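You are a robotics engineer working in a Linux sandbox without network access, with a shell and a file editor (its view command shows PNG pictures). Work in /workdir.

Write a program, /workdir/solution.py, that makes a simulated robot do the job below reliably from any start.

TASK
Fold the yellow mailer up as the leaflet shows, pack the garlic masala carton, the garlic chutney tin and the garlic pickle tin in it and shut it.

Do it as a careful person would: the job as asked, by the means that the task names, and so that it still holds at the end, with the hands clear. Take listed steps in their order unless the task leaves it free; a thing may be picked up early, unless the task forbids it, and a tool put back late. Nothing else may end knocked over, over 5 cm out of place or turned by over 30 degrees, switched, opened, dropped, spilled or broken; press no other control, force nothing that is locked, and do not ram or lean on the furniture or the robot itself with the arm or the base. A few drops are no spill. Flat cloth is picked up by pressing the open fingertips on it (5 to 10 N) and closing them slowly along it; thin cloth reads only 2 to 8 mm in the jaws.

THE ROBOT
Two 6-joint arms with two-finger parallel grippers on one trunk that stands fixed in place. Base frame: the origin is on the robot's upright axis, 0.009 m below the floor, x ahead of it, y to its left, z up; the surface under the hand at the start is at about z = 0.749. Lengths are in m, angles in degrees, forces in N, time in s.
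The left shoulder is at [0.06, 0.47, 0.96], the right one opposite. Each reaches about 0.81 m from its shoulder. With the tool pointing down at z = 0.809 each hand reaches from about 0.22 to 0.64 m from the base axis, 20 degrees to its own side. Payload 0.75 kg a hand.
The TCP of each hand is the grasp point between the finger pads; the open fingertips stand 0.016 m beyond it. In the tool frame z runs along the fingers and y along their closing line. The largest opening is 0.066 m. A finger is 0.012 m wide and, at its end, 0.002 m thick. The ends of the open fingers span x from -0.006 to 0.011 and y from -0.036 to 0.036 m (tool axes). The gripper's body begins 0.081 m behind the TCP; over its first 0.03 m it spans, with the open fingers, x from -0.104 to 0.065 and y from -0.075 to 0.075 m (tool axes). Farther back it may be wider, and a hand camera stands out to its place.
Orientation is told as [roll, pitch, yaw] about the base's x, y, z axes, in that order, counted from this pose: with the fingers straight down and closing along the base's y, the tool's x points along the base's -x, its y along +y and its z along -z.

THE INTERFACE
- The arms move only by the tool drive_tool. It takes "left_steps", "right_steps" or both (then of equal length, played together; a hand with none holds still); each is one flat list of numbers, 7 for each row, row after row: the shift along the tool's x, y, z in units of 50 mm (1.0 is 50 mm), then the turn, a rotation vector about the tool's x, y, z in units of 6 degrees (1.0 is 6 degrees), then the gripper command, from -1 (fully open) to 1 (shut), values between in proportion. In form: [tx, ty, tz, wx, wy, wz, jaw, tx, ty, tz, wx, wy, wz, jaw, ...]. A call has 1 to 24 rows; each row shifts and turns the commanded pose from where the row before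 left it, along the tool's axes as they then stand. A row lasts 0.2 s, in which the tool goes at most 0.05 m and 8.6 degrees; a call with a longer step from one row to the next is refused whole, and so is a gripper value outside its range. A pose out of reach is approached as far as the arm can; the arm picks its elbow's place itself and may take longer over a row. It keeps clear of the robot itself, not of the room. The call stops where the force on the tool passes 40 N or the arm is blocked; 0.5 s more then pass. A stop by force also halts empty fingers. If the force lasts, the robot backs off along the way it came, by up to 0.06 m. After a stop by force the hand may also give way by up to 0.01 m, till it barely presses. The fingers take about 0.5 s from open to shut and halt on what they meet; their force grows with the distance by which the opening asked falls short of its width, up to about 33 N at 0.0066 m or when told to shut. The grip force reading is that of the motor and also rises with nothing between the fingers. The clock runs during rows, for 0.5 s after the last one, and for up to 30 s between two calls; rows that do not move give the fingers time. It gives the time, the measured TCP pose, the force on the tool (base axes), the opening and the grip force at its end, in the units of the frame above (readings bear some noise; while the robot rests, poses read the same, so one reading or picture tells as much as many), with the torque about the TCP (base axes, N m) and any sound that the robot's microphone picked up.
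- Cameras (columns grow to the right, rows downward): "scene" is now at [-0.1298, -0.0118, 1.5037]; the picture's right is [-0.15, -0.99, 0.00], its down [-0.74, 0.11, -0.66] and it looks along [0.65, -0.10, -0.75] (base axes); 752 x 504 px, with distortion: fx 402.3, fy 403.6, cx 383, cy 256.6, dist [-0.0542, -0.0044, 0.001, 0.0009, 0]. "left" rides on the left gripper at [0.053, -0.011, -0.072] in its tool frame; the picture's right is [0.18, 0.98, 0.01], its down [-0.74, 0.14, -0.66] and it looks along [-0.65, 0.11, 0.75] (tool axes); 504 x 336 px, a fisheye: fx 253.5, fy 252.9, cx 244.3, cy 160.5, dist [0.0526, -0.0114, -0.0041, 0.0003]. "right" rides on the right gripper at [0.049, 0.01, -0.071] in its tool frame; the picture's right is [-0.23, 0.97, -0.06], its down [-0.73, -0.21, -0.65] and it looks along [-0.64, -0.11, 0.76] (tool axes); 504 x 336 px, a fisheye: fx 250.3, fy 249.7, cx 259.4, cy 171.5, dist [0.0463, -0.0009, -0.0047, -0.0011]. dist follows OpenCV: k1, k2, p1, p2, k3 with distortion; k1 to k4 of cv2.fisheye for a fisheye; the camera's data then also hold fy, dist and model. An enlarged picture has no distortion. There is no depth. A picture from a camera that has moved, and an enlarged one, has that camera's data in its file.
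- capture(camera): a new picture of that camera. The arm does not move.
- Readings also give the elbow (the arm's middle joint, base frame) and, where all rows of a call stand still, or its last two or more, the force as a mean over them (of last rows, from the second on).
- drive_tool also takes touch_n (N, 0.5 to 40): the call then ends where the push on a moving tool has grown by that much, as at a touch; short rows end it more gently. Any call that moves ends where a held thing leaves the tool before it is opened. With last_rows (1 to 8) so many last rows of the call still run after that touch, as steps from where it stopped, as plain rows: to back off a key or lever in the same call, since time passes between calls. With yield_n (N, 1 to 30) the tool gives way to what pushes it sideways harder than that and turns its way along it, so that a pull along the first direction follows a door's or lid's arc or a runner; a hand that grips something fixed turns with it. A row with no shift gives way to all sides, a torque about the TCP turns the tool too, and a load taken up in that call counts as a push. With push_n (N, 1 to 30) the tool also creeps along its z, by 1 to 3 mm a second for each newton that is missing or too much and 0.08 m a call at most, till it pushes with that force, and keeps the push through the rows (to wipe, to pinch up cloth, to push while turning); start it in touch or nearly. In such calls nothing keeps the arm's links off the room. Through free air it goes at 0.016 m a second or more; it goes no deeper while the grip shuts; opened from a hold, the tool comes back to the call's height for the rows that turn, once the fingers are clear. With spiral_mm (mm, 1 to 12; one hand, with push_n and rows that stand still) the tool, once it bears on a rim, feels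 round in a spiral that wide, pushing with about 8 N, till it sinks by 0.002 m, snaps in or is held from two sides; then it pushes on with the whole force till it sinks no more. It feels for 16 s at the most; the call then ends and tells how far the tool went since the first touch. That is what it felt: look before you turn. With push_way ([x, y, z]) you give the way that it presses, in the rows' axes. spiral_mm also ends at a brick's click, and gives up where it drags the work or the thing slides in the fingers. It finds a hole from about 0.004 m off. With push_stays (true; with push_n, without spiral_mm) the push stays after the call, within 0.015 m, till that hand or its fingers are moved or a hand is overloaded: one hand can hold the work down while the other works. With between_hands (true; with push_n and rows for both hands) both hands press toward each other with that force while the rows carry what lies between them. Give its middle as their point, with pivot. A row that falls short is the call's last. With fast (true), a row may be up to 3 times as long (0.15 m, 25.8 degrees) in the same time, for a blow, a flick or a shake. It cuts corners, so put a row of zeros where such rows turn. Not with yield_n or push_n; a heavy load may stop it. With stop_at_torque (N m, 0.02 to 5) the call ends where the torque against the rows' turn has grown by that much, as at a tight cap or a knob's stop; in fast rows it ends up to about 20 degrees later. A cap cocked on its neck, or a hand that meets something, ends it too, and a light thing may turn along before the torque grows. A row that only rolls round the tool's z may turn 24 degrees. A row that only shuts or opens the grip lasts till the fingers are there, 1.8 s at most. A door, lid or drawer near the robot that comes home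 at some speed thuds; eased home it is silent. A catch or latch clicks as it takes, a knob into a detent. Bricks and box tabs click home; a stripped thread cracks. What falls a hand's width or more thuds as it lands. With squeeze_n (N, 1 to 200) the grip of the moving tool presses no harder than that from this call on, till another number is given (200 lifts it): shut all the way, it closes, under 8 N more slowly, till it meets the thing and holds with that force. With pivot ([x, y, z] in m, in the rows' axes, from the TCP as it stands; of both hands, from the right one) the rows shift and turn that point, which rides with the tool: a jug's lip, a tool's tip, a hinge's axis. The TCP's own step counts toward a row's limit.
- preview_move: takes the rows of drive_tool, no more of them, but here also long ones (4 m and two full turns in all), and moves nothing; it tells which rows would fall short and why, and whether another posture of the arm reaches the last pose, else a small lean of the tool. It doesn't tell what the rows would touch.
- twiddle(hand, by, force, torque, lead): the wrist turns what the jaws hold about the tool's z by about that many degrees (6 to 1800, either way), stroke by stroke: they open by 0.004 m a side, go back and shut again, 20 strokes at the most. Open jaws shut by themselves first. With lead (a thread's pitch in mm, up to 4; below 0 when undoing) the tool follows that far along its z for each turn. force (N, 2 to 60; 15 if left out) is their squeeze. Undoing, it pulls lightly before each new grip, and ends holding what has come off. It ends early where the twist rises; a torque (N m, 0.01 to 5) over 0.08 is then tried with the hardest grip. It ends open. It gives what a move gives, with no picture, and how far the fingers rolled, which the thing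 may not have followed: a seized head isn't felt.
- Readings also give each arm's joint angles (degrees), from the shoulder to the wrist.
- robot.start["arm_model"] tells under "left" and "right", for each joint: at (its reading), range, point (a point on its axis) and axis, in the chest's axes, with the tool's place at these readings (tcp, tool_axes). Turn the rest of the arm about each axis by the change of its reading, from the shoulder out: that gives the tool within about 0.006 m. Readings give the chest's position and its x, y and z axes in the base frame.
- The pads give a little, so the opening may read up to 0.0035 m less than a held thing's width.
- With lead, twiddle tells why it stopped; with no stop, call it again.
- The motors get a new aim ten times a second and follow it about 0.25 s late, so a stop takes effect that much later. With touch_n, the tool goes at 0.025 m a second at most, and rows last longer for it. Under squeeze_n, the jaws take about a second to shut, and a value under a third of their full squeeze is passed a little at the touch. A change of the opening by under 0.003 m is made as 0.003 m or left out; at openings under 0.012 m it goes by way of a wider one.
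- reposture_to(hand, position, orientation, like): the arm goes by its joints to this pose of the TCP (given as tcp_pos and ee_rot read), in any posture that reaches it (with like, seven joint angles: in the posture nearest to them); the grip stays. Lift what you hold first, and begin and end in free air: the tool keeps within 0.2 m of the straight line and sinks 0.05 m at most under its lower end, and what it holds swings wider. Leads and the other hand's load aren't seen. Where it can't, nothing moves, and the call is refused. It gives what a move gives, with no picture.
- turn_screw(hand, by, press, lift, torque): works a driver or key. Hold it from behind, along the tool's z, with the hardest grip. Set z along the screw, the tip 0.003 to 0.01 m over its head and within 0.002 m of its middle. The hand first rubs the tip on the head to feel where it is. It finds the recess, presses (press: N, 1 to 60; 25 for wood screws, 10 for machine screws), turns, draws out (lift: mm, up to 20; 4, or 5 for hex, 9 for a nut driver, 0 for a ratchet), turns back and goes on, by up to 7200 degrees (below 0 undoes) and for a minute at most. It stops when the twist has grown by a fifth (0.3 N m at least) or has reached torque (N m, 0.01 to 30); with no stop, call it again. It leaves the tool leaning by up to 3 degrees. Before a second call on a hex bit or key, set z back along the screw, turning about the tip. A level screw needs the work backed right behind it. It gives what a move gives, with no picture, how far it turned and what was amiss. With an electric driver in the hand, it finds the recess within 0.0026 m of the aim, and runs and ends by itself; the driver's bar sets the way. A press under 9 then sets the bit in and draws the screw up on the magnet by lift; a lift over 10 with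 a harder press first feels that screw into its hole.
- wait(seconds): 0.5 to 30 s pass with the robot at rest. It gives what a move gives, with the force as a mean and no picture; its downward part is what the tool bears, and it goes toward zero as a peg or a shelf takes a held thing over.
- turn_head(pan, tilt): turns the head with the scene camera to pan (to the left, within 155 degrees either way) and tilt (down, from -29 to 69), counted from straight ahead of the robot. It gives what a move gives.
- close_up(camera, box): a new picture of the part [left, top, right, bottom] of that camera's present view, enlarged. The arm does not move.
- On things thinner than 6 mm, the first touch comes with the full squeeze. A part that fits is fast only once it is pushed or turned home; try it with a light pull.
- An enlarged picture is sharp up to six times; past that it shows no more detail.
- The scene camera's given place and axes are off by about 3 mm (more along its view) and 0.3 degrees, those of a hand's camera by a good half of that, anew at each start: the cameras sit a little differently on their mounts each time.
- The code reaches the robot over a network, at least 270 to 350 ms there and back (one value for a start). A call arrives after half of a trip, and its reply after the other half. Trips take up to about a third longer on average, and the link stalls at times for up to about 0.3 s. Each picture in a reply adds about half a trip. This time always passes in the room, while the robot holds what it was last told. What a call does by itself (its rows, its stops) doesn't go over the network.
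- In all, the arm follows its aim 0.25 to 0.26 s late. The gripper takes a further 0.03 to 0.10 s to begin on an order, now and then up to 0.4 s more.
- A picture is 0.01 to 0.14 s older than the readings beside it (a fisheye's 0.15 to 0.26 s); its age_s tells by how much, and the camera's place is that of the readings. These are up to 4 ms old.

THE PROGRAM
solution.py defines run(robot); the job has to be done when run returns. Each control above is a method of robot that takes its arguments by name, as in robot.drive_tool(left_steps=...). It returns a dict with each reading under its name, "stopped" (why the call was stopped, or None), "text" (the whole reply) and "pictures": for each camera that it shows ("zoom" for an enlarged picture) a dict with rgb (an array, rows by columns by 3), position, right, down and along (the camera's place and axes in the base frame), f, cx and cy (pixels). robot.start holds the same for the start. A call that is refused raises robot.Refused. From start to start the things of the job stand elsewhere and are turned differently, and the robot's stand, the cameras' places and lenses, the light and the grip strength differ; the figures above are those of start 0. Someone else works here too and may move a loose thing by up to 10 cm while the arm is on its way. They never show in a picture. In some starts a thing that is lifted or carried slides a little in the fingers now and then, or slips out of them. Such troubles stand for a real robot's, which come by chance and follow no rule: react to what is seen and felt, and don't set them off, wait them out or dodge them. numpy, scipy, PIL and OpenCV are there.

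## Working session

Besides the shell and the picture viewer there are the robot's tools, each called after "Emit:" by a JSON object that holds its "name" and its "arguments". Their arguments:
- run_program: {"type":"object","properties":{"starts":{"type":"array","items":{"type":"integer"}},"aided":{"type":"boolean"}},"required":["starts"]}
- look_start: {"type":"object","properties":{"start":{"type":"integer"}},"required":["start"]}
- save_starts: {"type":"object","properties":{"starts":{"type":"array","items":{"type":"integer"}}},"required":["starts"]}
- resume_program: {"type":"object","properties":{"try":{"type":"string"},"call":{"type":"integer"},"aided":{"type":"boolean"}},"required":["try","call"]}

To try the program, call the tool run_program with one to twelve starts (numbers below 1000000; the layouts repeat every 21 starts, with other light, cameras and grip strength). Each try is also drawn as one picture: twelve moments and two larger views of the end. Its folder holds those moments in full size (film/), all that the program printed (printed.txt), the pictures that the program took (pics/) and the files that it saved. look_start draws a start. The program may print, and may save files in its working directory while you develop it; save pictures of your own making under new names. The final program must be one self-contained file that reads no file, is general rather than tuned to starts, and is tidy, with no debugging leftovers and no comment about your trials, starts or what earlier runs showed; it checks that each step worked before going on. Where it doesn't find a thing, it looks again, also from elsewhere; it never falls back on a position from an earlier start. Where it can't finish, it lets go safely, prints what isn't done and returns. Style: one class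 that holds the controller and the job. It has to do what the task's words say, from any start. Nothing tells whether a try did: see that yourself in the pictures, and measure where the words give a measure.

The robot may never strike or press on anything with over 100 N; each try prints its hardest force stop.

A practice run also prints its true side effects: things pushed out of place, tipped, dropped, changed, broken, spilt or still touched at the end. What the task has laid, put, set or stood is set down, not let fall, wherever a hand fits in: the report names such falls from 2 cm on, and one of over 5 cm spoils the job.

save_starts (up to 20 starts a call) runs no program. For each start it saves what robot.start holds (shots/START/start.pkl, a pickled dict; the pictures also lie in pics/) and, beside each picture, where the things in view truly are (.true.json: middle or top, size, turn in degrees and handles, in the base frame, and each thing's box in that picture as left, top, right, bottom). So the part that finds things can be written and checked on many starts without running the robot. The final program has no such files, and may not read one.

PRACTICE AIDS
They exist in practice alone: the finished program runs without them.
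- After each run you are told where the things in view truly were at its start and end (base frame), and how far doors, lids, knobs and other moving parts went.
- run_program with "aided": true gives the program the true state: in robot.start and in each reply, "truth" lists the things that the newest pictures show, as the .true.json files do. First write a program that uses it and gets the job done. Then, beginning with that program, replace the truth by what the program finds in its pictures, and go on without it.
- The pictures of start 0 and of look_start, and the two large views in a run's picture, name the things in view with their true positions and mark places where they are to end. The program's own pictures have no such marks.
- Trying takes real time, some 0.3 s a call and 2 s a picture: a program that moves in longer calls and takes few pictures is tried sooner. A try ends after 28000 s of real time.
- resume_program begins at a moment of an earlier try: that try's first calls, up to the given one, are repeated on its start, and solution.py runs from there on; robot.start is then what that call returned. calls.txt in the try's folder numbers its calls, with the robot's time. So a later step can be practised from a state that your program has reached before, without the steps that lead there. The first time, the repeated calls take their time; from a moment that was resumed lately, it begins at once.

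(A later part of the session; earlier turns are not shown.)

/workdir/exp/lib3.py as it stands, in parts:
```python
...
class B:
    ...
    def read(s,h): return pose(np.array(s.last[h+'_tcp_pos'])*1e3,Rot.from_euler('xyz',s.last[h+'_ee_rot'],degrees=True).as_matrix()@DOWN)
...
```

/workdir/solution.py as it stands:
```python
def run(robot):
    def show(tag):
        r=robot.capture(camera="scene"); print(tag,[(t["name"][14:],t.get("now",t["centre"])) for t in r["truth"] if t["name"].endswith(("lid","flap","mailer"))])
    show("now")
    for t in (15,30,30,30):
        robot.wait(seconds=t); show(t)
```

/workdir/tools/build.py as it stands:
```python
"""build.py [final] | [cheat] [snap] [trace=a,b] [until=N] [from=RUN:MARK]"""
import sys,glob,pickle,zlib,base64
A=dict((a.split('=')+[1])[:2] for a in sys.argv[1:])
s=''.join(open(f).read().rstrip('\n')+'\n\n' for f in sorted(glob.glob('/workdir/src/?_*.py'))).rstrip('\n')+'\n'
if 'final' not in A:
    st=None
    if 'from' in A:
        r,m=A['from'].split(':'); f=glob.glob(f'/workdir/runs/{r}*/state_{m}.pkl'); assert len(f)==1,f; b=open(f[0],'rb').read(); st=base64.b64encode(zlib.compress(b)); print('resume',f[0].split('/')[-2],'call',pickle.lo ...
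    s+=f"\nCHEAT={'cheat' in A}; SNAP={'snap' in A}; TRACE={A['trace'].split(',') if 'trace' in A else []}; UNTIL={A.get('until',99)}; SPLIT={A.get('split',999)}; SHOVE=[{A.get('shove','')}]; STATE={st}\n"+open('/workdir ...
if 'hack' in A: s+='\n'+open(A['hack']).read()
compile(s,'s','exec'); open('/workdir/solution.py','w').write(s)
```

```bash
cd /workdir && export OMP_NUM_THREADS=1 && python tools/build.py final && wc -l solution.py && awk 'length>100' solution.py | wc -l && diff /tmp/solution_099.py solution.py; grep -n -i -E "open\(|imwrite|pickle\.|truth|debug|start 0|trial" solution.py
```

```text
1562 solution.py
0
757c757
<         """The leaflet's foot is the long near edge of the white patch behind the blank."""
---
>         """The leaflet's foot is the near edge behind the blank along which most white lies."""
763,769c763,771
<         feet = [(norm(b - a), (a + b) / 2, bearing(*(rot("z", 90) @ (b - a))[:2]))
<                 for hull, area in self.patches(mask, places) if area > 15000
<                 for a, b in zip(hull, np.roll(hull, -1, 0))]
<         feet = [foot for foot in feet if abs(foot[2]) < 50 and norm(foot[1] - centre) < 560]
<         if feet:
<             _, middle, direction = max(feet, key=lambda foot: foot[0])
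<             self.leaflet = pose(middle, rot("z", direction))
---
>         edges = [pose(a, rot("z", bearing(*(b - a)[:2]) + 90))
>                  for hull, area in self.patches(mask, places) if area > 15000
>                  for a, b in zip(hull, np.roll(hull, -1, 0))]
>         most = 0
>         for edge in edges:
>             x, y, _ = apply(inv(edge), places[mask & (norm(places - centre, axis=2) < 560)]).T
>             along = y[abs(x) < 8]
>             if abs(heading(edge)) < 50 and len(along) > most:
>                 self.leaflet, most = edge @ pose((0, np.median(along), 0)), len(along)
782,783c784,785
<             over = max(0, apply(inv(self.leaflet) @ place, self.points)[:, 0].max() + 12)
<             place = pose(-inward * over) @ place
---
>             over = apply(inv(self.leaflet) @ place, self.points)[:, 0].max() + 12
>             place = pose(-inward * np.clip(over, 0, 50)) @ place
```

```bash
cd /workdir && python -c "import ast,sys;ast.parse(open('solution.py').read());print('ok')" && cp solution.py /tmp/solution_102.py && cp -r src /tmp/src_102 && sed -n 1,330p solution.py
```

```text
ok
"""Fold a roll-end mailer from its flat blank, pack three goods in it and shut it.

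Lengths are in mm, angles in degrees and forces in N. The mailer's frame has its origin in the
middle of the base panel, x toward the lid and z up. Moves on the mailer are written for the left
hand and mirrored for the right one. Card springs back, so each crease is folded far beyond its
right angle, held there and eased back.
"""
from contextlib import suppress

import cv2
import numpy as np
from numpy.linalg import inv, norm
from scipy.ndimage import map_coordinates
from scipy.optimize import least_squares
from scipy.spatial.transform import Rotation

LEFT, RIGHT = "left", "right"
SIDE = {LEFT: 1, RIGHT: -1}
OTHER = {LEFT: RIGHT, RIGHT: LEFT}

# The robot. Its deck reaches out to DECK[0] and up to DECK[1].
DOWN = np.diag([-1.0, 1.0, -1.0])
SHOULDER = {h: np.array([60.0, 470.0 * side, 960.0]) for h, side in SIDE.items()}
UPPER_ARM, FOREARM, WRIST = np.array([59.55, 0.0, 300.0]), 300.0, 199.7
TIP = np.array([2.5, 0.0, 16.0])
DECK = (178, 833)
OPEN = 66
HOME = (5, -20, 125)
JOINT_RANGE = np.array([[-175, -104, 12, -175, -105, -175], [175, 70, 165, 175, 126, 175]])
JOINT_STIFFNESS = np.array([43, 265, 227, 10, 37, 10.4])
FINGER_EDGES = np.array([[(-8.9, 35.0, -3.45), (-2.5, 33.25, 14.55)],
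                         [(-1.0, 33.05, 16.45), (6.7, 33.05, 16.45)],
                         [(8.4, 36.0, 14.55), (12.1, 43.5, -3.45)]])
FINGER_BALLS = np.array([(2, 2, 10, 7), (1, 7, -6, 13), (-1, 13, -28, 21), (-2, 14, -56, 30)])
HAND_BALLS = np.array([(0, -55, -90, 24), (0, 55, -90, 24), (0, -22, -90, 30), (0, 22, -90, 30),
                       (51, 0, -72, 20), (-45, 0, -100, 22), (-85, 0, -110, 33),
                       (0, 0, -130, 40), (0, 0, -165, 40)])

# The goods in the order of packing: colour channel, rough size, corner of the tray, hand's lean.
CARTON = "masala carton"
GOODS = {"pickle tin": (2, (48, 48, 24), (1, -1), 25),
         "chutney tin": (1, (52, 52, 21), (-1, -1), 8),
         CARTON: (0, (48, 75, 20), (0, 1), 10)}

# For each colour channel: those that it has to outshine on a good, and the least log ratio.
TINTS = (([1], 0.18), ([0, 2], 0.22), ([0, 1], 0.16))

# The blank's panels: parent, distance and direction of the crease, outline on the left half.
EAR = [(121.5, 95), (119, 127), (106, 151), (69.5, 151), (65.8, 147.5), (65.8, 95)]
SLOT = [(19.5, 88.8), (19.5, 93.8), (45, 93.8), (45, 88.8)]
PANELS = {
    "base": (None, 0, 0, [(61.5, 98.1), (-61.5, 98.1)]),
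    "back": ("base", 61.5, 0, [(124.8, 95), (61.5, 95)]),
    "front": ("base", 61.5, 180, [(-61.5, 95), (-124, 95), (-124, 11), (-116, 8), (-113, 1)]),
    "lid": ("back", 124.8, 0, [(244.8, 87), (124.8, 87)]),
    "flap": ("lid", 244.8, 0, [(300.3, 62), (298.8, 69.7), (294.4, 76.1), (288, 80.5),
                               (280, 82), (244.8, 82)]),
    "wing": ("lid", 87, 90, [(237.5, 87), (217, 140), (176.5, 140), (150, 122), (139, 112),
                             (131, 100), (127, 87)]),
    "back_ear": ("back", 95, 90, EAR),
    "front_ear": ("front", 95, 90, [(-x, y) for x, y in EAR[::-1]]),
    "outer": ("base", 98.1, 90, [(61.5, 98.1), (61.5, 161.3), (-61.5, 161.3), (-61.5, 98.1)]),
    "top": ("outer", 161.3, 90, [(58.5, 161.3), (58.5, 168.1), (-58.5, 168.1), (-58.5, 161.3)]),
    "inner": ("top", 168.1, 90, [(58.5, 168.1), (55.5, 228), (-55.5, 228), (-58.5, 168.1)]),
}
PARTS = [(name, side) for name, panel in PANELS.items() for side in (1, -1)
         if side == 1 or panel[2] == 90]

# A side wall is either rolled in or has sprung back some way.
SIDE_SHAPES = [dict(outer=90, top=90, inner=90)] + [
    dict(outer=outer, top=curl / 2, inner=curl / 2)
    for outer in range(0, 66, 5) for curl in range(0, 125, 8)]

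# The lid is shut, or ajar with the flap behind the front wall, or open with the flap free.
LID_SHAPES = [dict(lid=lid, flap=min(104, 171 - 0.9 * lid)) for lid in range(91, 62, -4)] + [
    dict(lid=lid, flap=flap) for lid in range(0, 85, 6) for flap in range(40, 101, 10)
    if lid + flap < 160]


def cos(angle):
    return np.cos(np.radians(angle))


def sin(angle):
    return np.sin(np.radians(angle))


def bearing(x, y):
    return np.degrees(np.arctan2(y, x))


def unit(vectors):
    return vectors / (norm(vectors, axis=-1, keepdims=True) + 1e-9)


def rot(axis, angle):
    c, s = cos(angle), sin(angle)
    return np.array({"x": [[1, 0, 0], [0, c, -s], [0, s, c]],
                     "y": [[c, 0, s], [0, 1, 0], [-s, 0, c]],
                     "z": [[c, -s, 0], [s, c, 0], [0, 0, 1]]}[axis])


def to_turn(matrix):
    return Rotation.from_matrix(matrix).as_rotvec(degrees=True)


def from_turn(vector):
    return Rotation.from_rotvec(vector, degrees=True).as_matrix()


def pose(position=(0, 0, 0), axes=np.eye(3)):
    matrix = np.eye(4)
    matrix[:3, :3], matrix[:3, 3] = axes, position
    return matrix


def apply(matrix, points):
    return np.asarray(points) @ matrix[:3, :3].T + matrix[:3, 3]


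def heading(matrix):
    return bearing(*matrix[:2, 0])


def nudge(change, pivot=np.zeros(3)):
    """The rigid motion that turns by change[3:6] about the pivot and shifts by change[:3]."""
    axes = from_turn(change[3:6])
    return pose(pivot - axes @ pivot + change[:3], axes)


def difference(a, b):
    """Shift and turn from pose a to pose b."""
    return np.r_[b[:3, 3] - a[:3, 3], to_turn(b[:3, :3] @ a[:3, :3].T)]


def blend(a, b, share):
    return nudge(difference(a, b) * share, a[:3, 3]) @ a


def steps_between(a, b, step, turn):
    change = difference(a, b)
    return max(norm(change[:3]) / step, norm(change[3:]) / turn, 0.1)


def hand(point=(0, 0, 0), tilt=0, toward=90, spin=0, lean=0):
    """Fingertips at a point: spun, tilted toward a direction, then leaned toward the front."""
    axes = rot("y", -lean) @ rot("z", toward - 90) @ rot("x", -tilt) @ rot("z", spin)
    return pose(point, axes @ DOWN)


def forward(h, q):
    """The tool's pose and the elbow's place at these joint angles."""
    axes = rot("z", -SIDE[h] * q[0]) @ rot("y", q[1])
    elbow = SHOULDER[h] + axes @ UPPER_ARM
    axes = axes @ rot("y", q[2])
    wrist = elbow + axes[:, 2] * FOREARM
    axes = axes @ rot("z", -SIDE[h] * q[3]) @ rot("y", q[4]) @ rot("z", -SIDE[h] * q[5])
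    return pose(wrist + axes[:, 2] * WRIST, axes), elbow


def inverse(h, tool, bend):
    """Joint angles for a tool pose, with the wrist bent down (bend 1) or up (bend -1)."""
    x, y, z = tool[:3, 3] - tool[:3, 2] * WRIST - SHOULDER[h]
    far, slope, upper = norm([x, y, z]), bearing(z, np.hypot(x, y)), norm(UPPER_ARM)

    def corner(a, b):
        return np.degrees(np.arccos(np.clip((a * a + far * far - b * b) / (2 * a * far), -1, 1)))

    shoulder = slope - corner(upper, FOREARM) - bearing(UPPER_ARM[2], UPPER_ARM[0])
    forearm = slope + corner(FOREARM, upper)
    rest = bend * (rot("z", bearing(x, y)) @ rot("y", forearm)).T @ tool[:3, :3]
    return np.array([-SIDE[h] * bearing(x, y), shoulder, forearm - shoulder,
                     -SIDE[h] * bearing(rest[0, 2], rest[1, 2]),
                     bend * np.degrees(np.arccos(np.clip(bend * rest[2, 2], -1, 1))),
                     -SIDE[h] * bearing(-rest[2, 0], rest[2, 1])])


def crease(name, side, angle):
    """The motion of a panel against its parent."""
    _, distance, direction, _ = PANELS[name]
    along = rot("z", direction * side)
    axes = along @ rot("y", -angle) @ along.T
    return pose(distance * (along[:, 0] - axes @ along[:, 0]), axes)


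def frame(name, angles):
    """The motion of a left or middle panel from its place in the flat blank."""
    if name == "base":
        return np.eye(4)
    return frame(PANELS[name][0], angles) @ crease(name, 1, angles.get(name, 0))


def part(name, side):
    return PARTS.index((name, side if PANELS[name][2] == 90 else 1))


def project(view, points):
    seen = apply(inv(view["pose"]), points)
    flat = seen[..., :2] / np.maximum(seen[..., 2:], 1)
    if "dist" in view:
        radius = norm(flat, axis=-1, keepdims=True) + 1e-9
        if view["model"] == "fisheye":
            angle = np.arctan(radius)
            flat *= angle / radius * np.polyval([*view["dist"][::-1], 1], angle ** 2)
        else:
            flat *= np.polyval([*view["dist"][1::-1], 1], np.minimum(radius ** 2, 2.5))
    return flat * [view["f"], view.get("fy", view["f"])] + [view["cx"], view["cy"]]


def sample(image, pixels):
    return map_coordinates(image, [pixels[..., 1], pixels[..., 0]], order=1, cval=np.nan)


def find_edges(image, pixels, normals, reach):
    """How far along each normal the picture darkens most, and by what share it does."""
    offsets = np.linspace(-reach, reach, 41)
    line = pixels[:, None] + normals[:, None] * offsets[:, None]
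    light, dark = sample(image, line - normals[:, None]), sample(image, line + normals[:, None])
    drop = np.nan_to_num(light - dark)
    best = np.arange(len(pixels)), (drop * (1 - 0.3 * (offsets / reach) ** 2)).argmax(1)
    return offsets[best[1]], drop[best] / (np.nan_to_num(light[best]) + 0.5)

class MailerJob:
    """The arms' controller, the perception and the steps of the job."""

    def __init__(self, robot):
        self.robot = robot
        self.reply = robot.start
        self.clicks = 0
        self.aim, self.want, self.force, self.sliding, self.adrift = {}, {}, {}, {}, set()
        self.gap = {h: OPEN for h in SIDE}
        self.droop = {h: np.zeros(6) for h in SIDE}
        for h in SIDE:
            self.restart(h)
        self.errors = {h: np.zeros((3, 6)) for h in SIDE}  # of the joints, the stand, the camera
        self.pinched, self.on_wall, self.busy = {}, None, LEFT
        self.mailer = pose((330, 0, 745))
        self.folds, self.seen_folds = np.zeros((2, len(PARTS)))
        self.goods, self.filled = {}, 0
        self.scene = self.table = self.leaflet = None
        self.build_blank()

    # ------------------------------------------------------------------ the arms

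    def reading(self, h):
        axes = Rotation.from_euler("xyz", self.reply[h + "_ee_rot"], degrees=True).as_matrix()
        return pose(np.array(self.reply[h + "_tcp_pos"]) * 1e3, axes @ DOWN)

    def joints(self, h):
        return inverse(h, self.reading(h), 1 if self.reply[h + "_joint angles"][-2] > 0 else -1)

    def width(self, h):
        return self.reply[h + "_gripper_width"] * 1e3

    def bend(self, h):
        return 1 if self.want[h][4] > 0 else -1

    def tool(self, h, q):
        """Where the tool truly is when the joints read q."""
        joints, stand, _ = self.errors[h]
        return nudge(stand, SHOULDER[h]) @ forward(h, q + joints)[0]

    def solve(self, h, tips, bend=None):
        """The joint readings that truly bring the fingertips to a pose."""
        joints, stand, _ = self.errors[h]
        tool = inv(nudge(stand, SHOULDER[h])) @ tips @ pose(-TIP)
        return inverse(h, tool, bend or self.bend(h)) - joints

    def tips(self, h):
        return self.tool(h, self.want[h]) @ pose(TIP)

    def at(self, h, tips, gap=0, force=(0, 0, 0), mailer=None):
        """A target (pose, opening, force) from one in the mailer's frame."""
        mirror = np.diag([1, SIDE[h], 1, 1])
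        place = (self.mailer if mailer is None else mailer) @ mirror
        return place @ tips @ mirror, gap, place[:3, :3] @ force

    def by(self, h, shift=(0, 0, 0), back=0, gap=None):
        """The present target, shifted in the mailer's axes and drawn back along the fingers."""
        shift = self.mailer[:3, :3] @ (np.array(shift) * [1, SIDE[h], 1])
        tips = pose(shift) @ self.tips(h) @ pose((0, 0, -back))
        return tips, self.gap[h] if gap is None else gap, np.zeros(3)

    def balls(self, h, q, gap):
        """Centres and radii of balls that cover the fingers, the hand and the forearm."""
        fingers = [(FINGER_BALLS + [0, gap / 2, 0, 0]) * [1, side, 1, 1] for side in (1, -1)]
        balls, tool = np.vstack([*fingers, HAND_BALLS]), self.tool(h, q)
        forearm = np.linspace(apply(tool, (0, 0, -WRIST)), forward(h, q)[1], 9)
        return np.vstack([apply(tool, balls[:, :3]), forearm]), np.r_[balls[:, 3], [36] * 9]

    def margin(self, h, tips, gap=OPEN, bend=1):
        """How far a pose keeps from the joints' ends, the deck, the table and the leaflet."""
        q = self.solve(h, tips, bend)
        centres, radii = self.balls(h, q, gap)
        rooms = [(centres[:, ::2] - DECK).max(1), centres[:, 2] - self.mailer[2, 3] + 10]
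        if self.leaflet is not None:
            x, y, z = apply(inv(self.leaflet), centres).T
            rooms.append(np.maximum(0.25 * z - x, abs(y) - 230))
        return min((q - JOINT_RANGE[0]).min(), (JOINT_RANGE[1] - q).min(), abs(q[4]) - 12,
                   (np.array(rooms) - radii).min())

    def easiest(self, h, options, target, enough=4):
        """The first option whose target keeps enough margin, or else the one that keeps most."""
        return max(options, key=lambda option: min(self.margin(h, *target(option)[:2]), enough))

    def move(self, ways, step=25, turn=6, **options):
        """Take each hand along straight lines through its targets."""
        ways = {h: way if isinstance(way, list) else [way] for h, way in ways.items()}
        now, plan = {h: (self.tips(h), self.gap[h], self.force[h]) for h in ways}, []
        for k in range(max(map(len, ways.values()))):
            goal = {h: way[min(k, len(way) - 1)] for h, way in ways.items()}
            count = np.ceil(max(max(steps_between(now[h][0], goal[h][0], step, turn),
                                    norm(goal[h][2] - now[h][2]) / 2) for h in ways))
            for share in np.arange(1, count + 1) / count:
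                plan.append({h: (self.solve(h, blend(now[h][0], goal[h][0], share)),
                                 *(a + (b - a) * share for a, b in zip(now[h][1:], goal[h][1:])))
                             for h in ways})
            now = goal
        self.play(plan, **options)

    def swing(self, ways, gap=None):
        """Take each arm through its postures, along straight lines of the joint angles."""
        paths = {h: [self.want[h]] for h in ways}
        for h, path in paths.items():
            if h in self.adrift:
                self.droop[h] = np.zeros(6)
                self.restart(h)
                with suppress(self.robot.Refused):
                    self.anchor(h)
            for q in ways[h]:
```

Emit:
{"name": "run_program", "arguments": {"starts": [113,114,115,116,117,120,121,122,123,124,126,129], "aided": false}}

```text
start 113: the simulator could not run this start; take another

start 114: the simulator could not run this start; take another

start 115: the simulator could not run this start; take another

start 116: the simulator could not run this start; take another

start 117: the simulator could not run this start; take another

start 120: the simulator could not run this start; take another

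start 121: the simulator could not run this start; take another

start 122: the simulator could not run this start; take another

start 123: the simulator could not run this start; take another

start 124: the simulator could not run this start; take another

start 126: the simulator could not run this start; take another

start 129: the simulator could not run this start; take another
```

```bash
cd /workdir && df -h . /tmp | cat && free -m && ls -dt runs/* | head -8 && du -sh runs && ps aux --sort=-%mem | head -8
```

```text
Filesystem      Size  Used Avail Use% Mounted on
/dev/vda        252G  8.2G   74G  10% /
/dev/vda        252G  8.2G   74G  10% /
               total        used        free      shared  buff/cache   available
Mem:            3983         383        3563          13         298        3600
Swap:              0           0           0
runs/102_start114
runs/102_start120
runs/102_start129
runs/102_start121
runs/102_start124
runs/102_start122
runs/102_start123
runs/102_start126
6.3G	runs
USER       PID %CPU %MEM    VSZ   RSS TTY      STAT START   TIME COMMAND
root         1  0.4  0.3  67340 14644 ?        S<Ll Jan04   6:03 /process_api --firecracker-init --addr 0.0.0.0:2024 --max-ws-buffer-size 32768 --block-local-connections --log-vsock-port 5002 --control-vsock-port 5001 --listen-vsock-port 2024 --tcp-readiness-only --auth-required
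agent      451  0.0  0.1   6148  5176 ?        Ss   Jan04   0:01 bash /dev/fd/3
agent    19453  0.0  0.1   7112  4236 ?        R    21:59   0:00 ps aux --sort=-%mem
agent    19443  0.0  0.0   6148  3400 ?        S    21:59   0:00 bash /dev/fd/3
agent    19454  0.0  0.0   7696  3204 ?        S    21:59   0:00 head -8
agent    19444  0.0  0.0   5888  2848 ?        S    21:59   0:00 bash /dev/fd/3
```

```bash
cd /workdir && ls -la runs/102_start113 runs/102_start129 runs/102_start120; for f in runs/102_start113/*.txt; do echo == $f; tail -5 $f; done
```

```text
runs/102_start113:
total 124
drwxr-xr-x   4 agent agent  4096 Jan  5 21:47 .
drwxr-xr-x 209 agent agent 12288 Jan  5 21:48 ..
drwxr-xr-x   2 agent agent 20480 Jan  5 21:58 .link
drwxr-xr-x   2 agent agent  4096 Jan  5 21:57 pics
-rw-r--r--   1 agent agent     0 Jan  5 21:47 printed.txt
-rw-r--r--   1 agent agent 78618 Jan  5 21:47 solution.py

runs/102_start120:
total 124
drwxr-xr-x   4 agent agent  4096 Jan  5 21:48 .
drwxr-xr-x 209 agent agent 12288 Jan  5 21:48 ..
drwxr-xr-x   2 agent agent 20480 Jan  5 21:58 .link
drwxr-xr-x   2 agent agent  4096 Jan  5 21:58 pics
-rw-r--r--   1 agent agent     0 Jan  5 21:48 printed.txt
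-rw-r--r--   1 agent agent 78618 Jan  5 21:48 solution.py

runs/102_start129:
total 120
drwxr-xr-x   4 agent agent  4096 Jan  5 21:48 .
drwxr-xr-x 209 agent agent 12288 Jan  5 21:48 ..
drwxr-xr-x   2 agent agent 20480 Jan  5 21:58 .link
drwxr-xr-x   2 agent agent  4096 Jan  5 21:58 pics
-rw-r--r--   1 agent agent     0 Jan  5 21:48 printed.txt
-rw-r--r--   1 agent agent 78618 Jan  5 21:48 solution.py
== runs/102_start113/printed.txt
```

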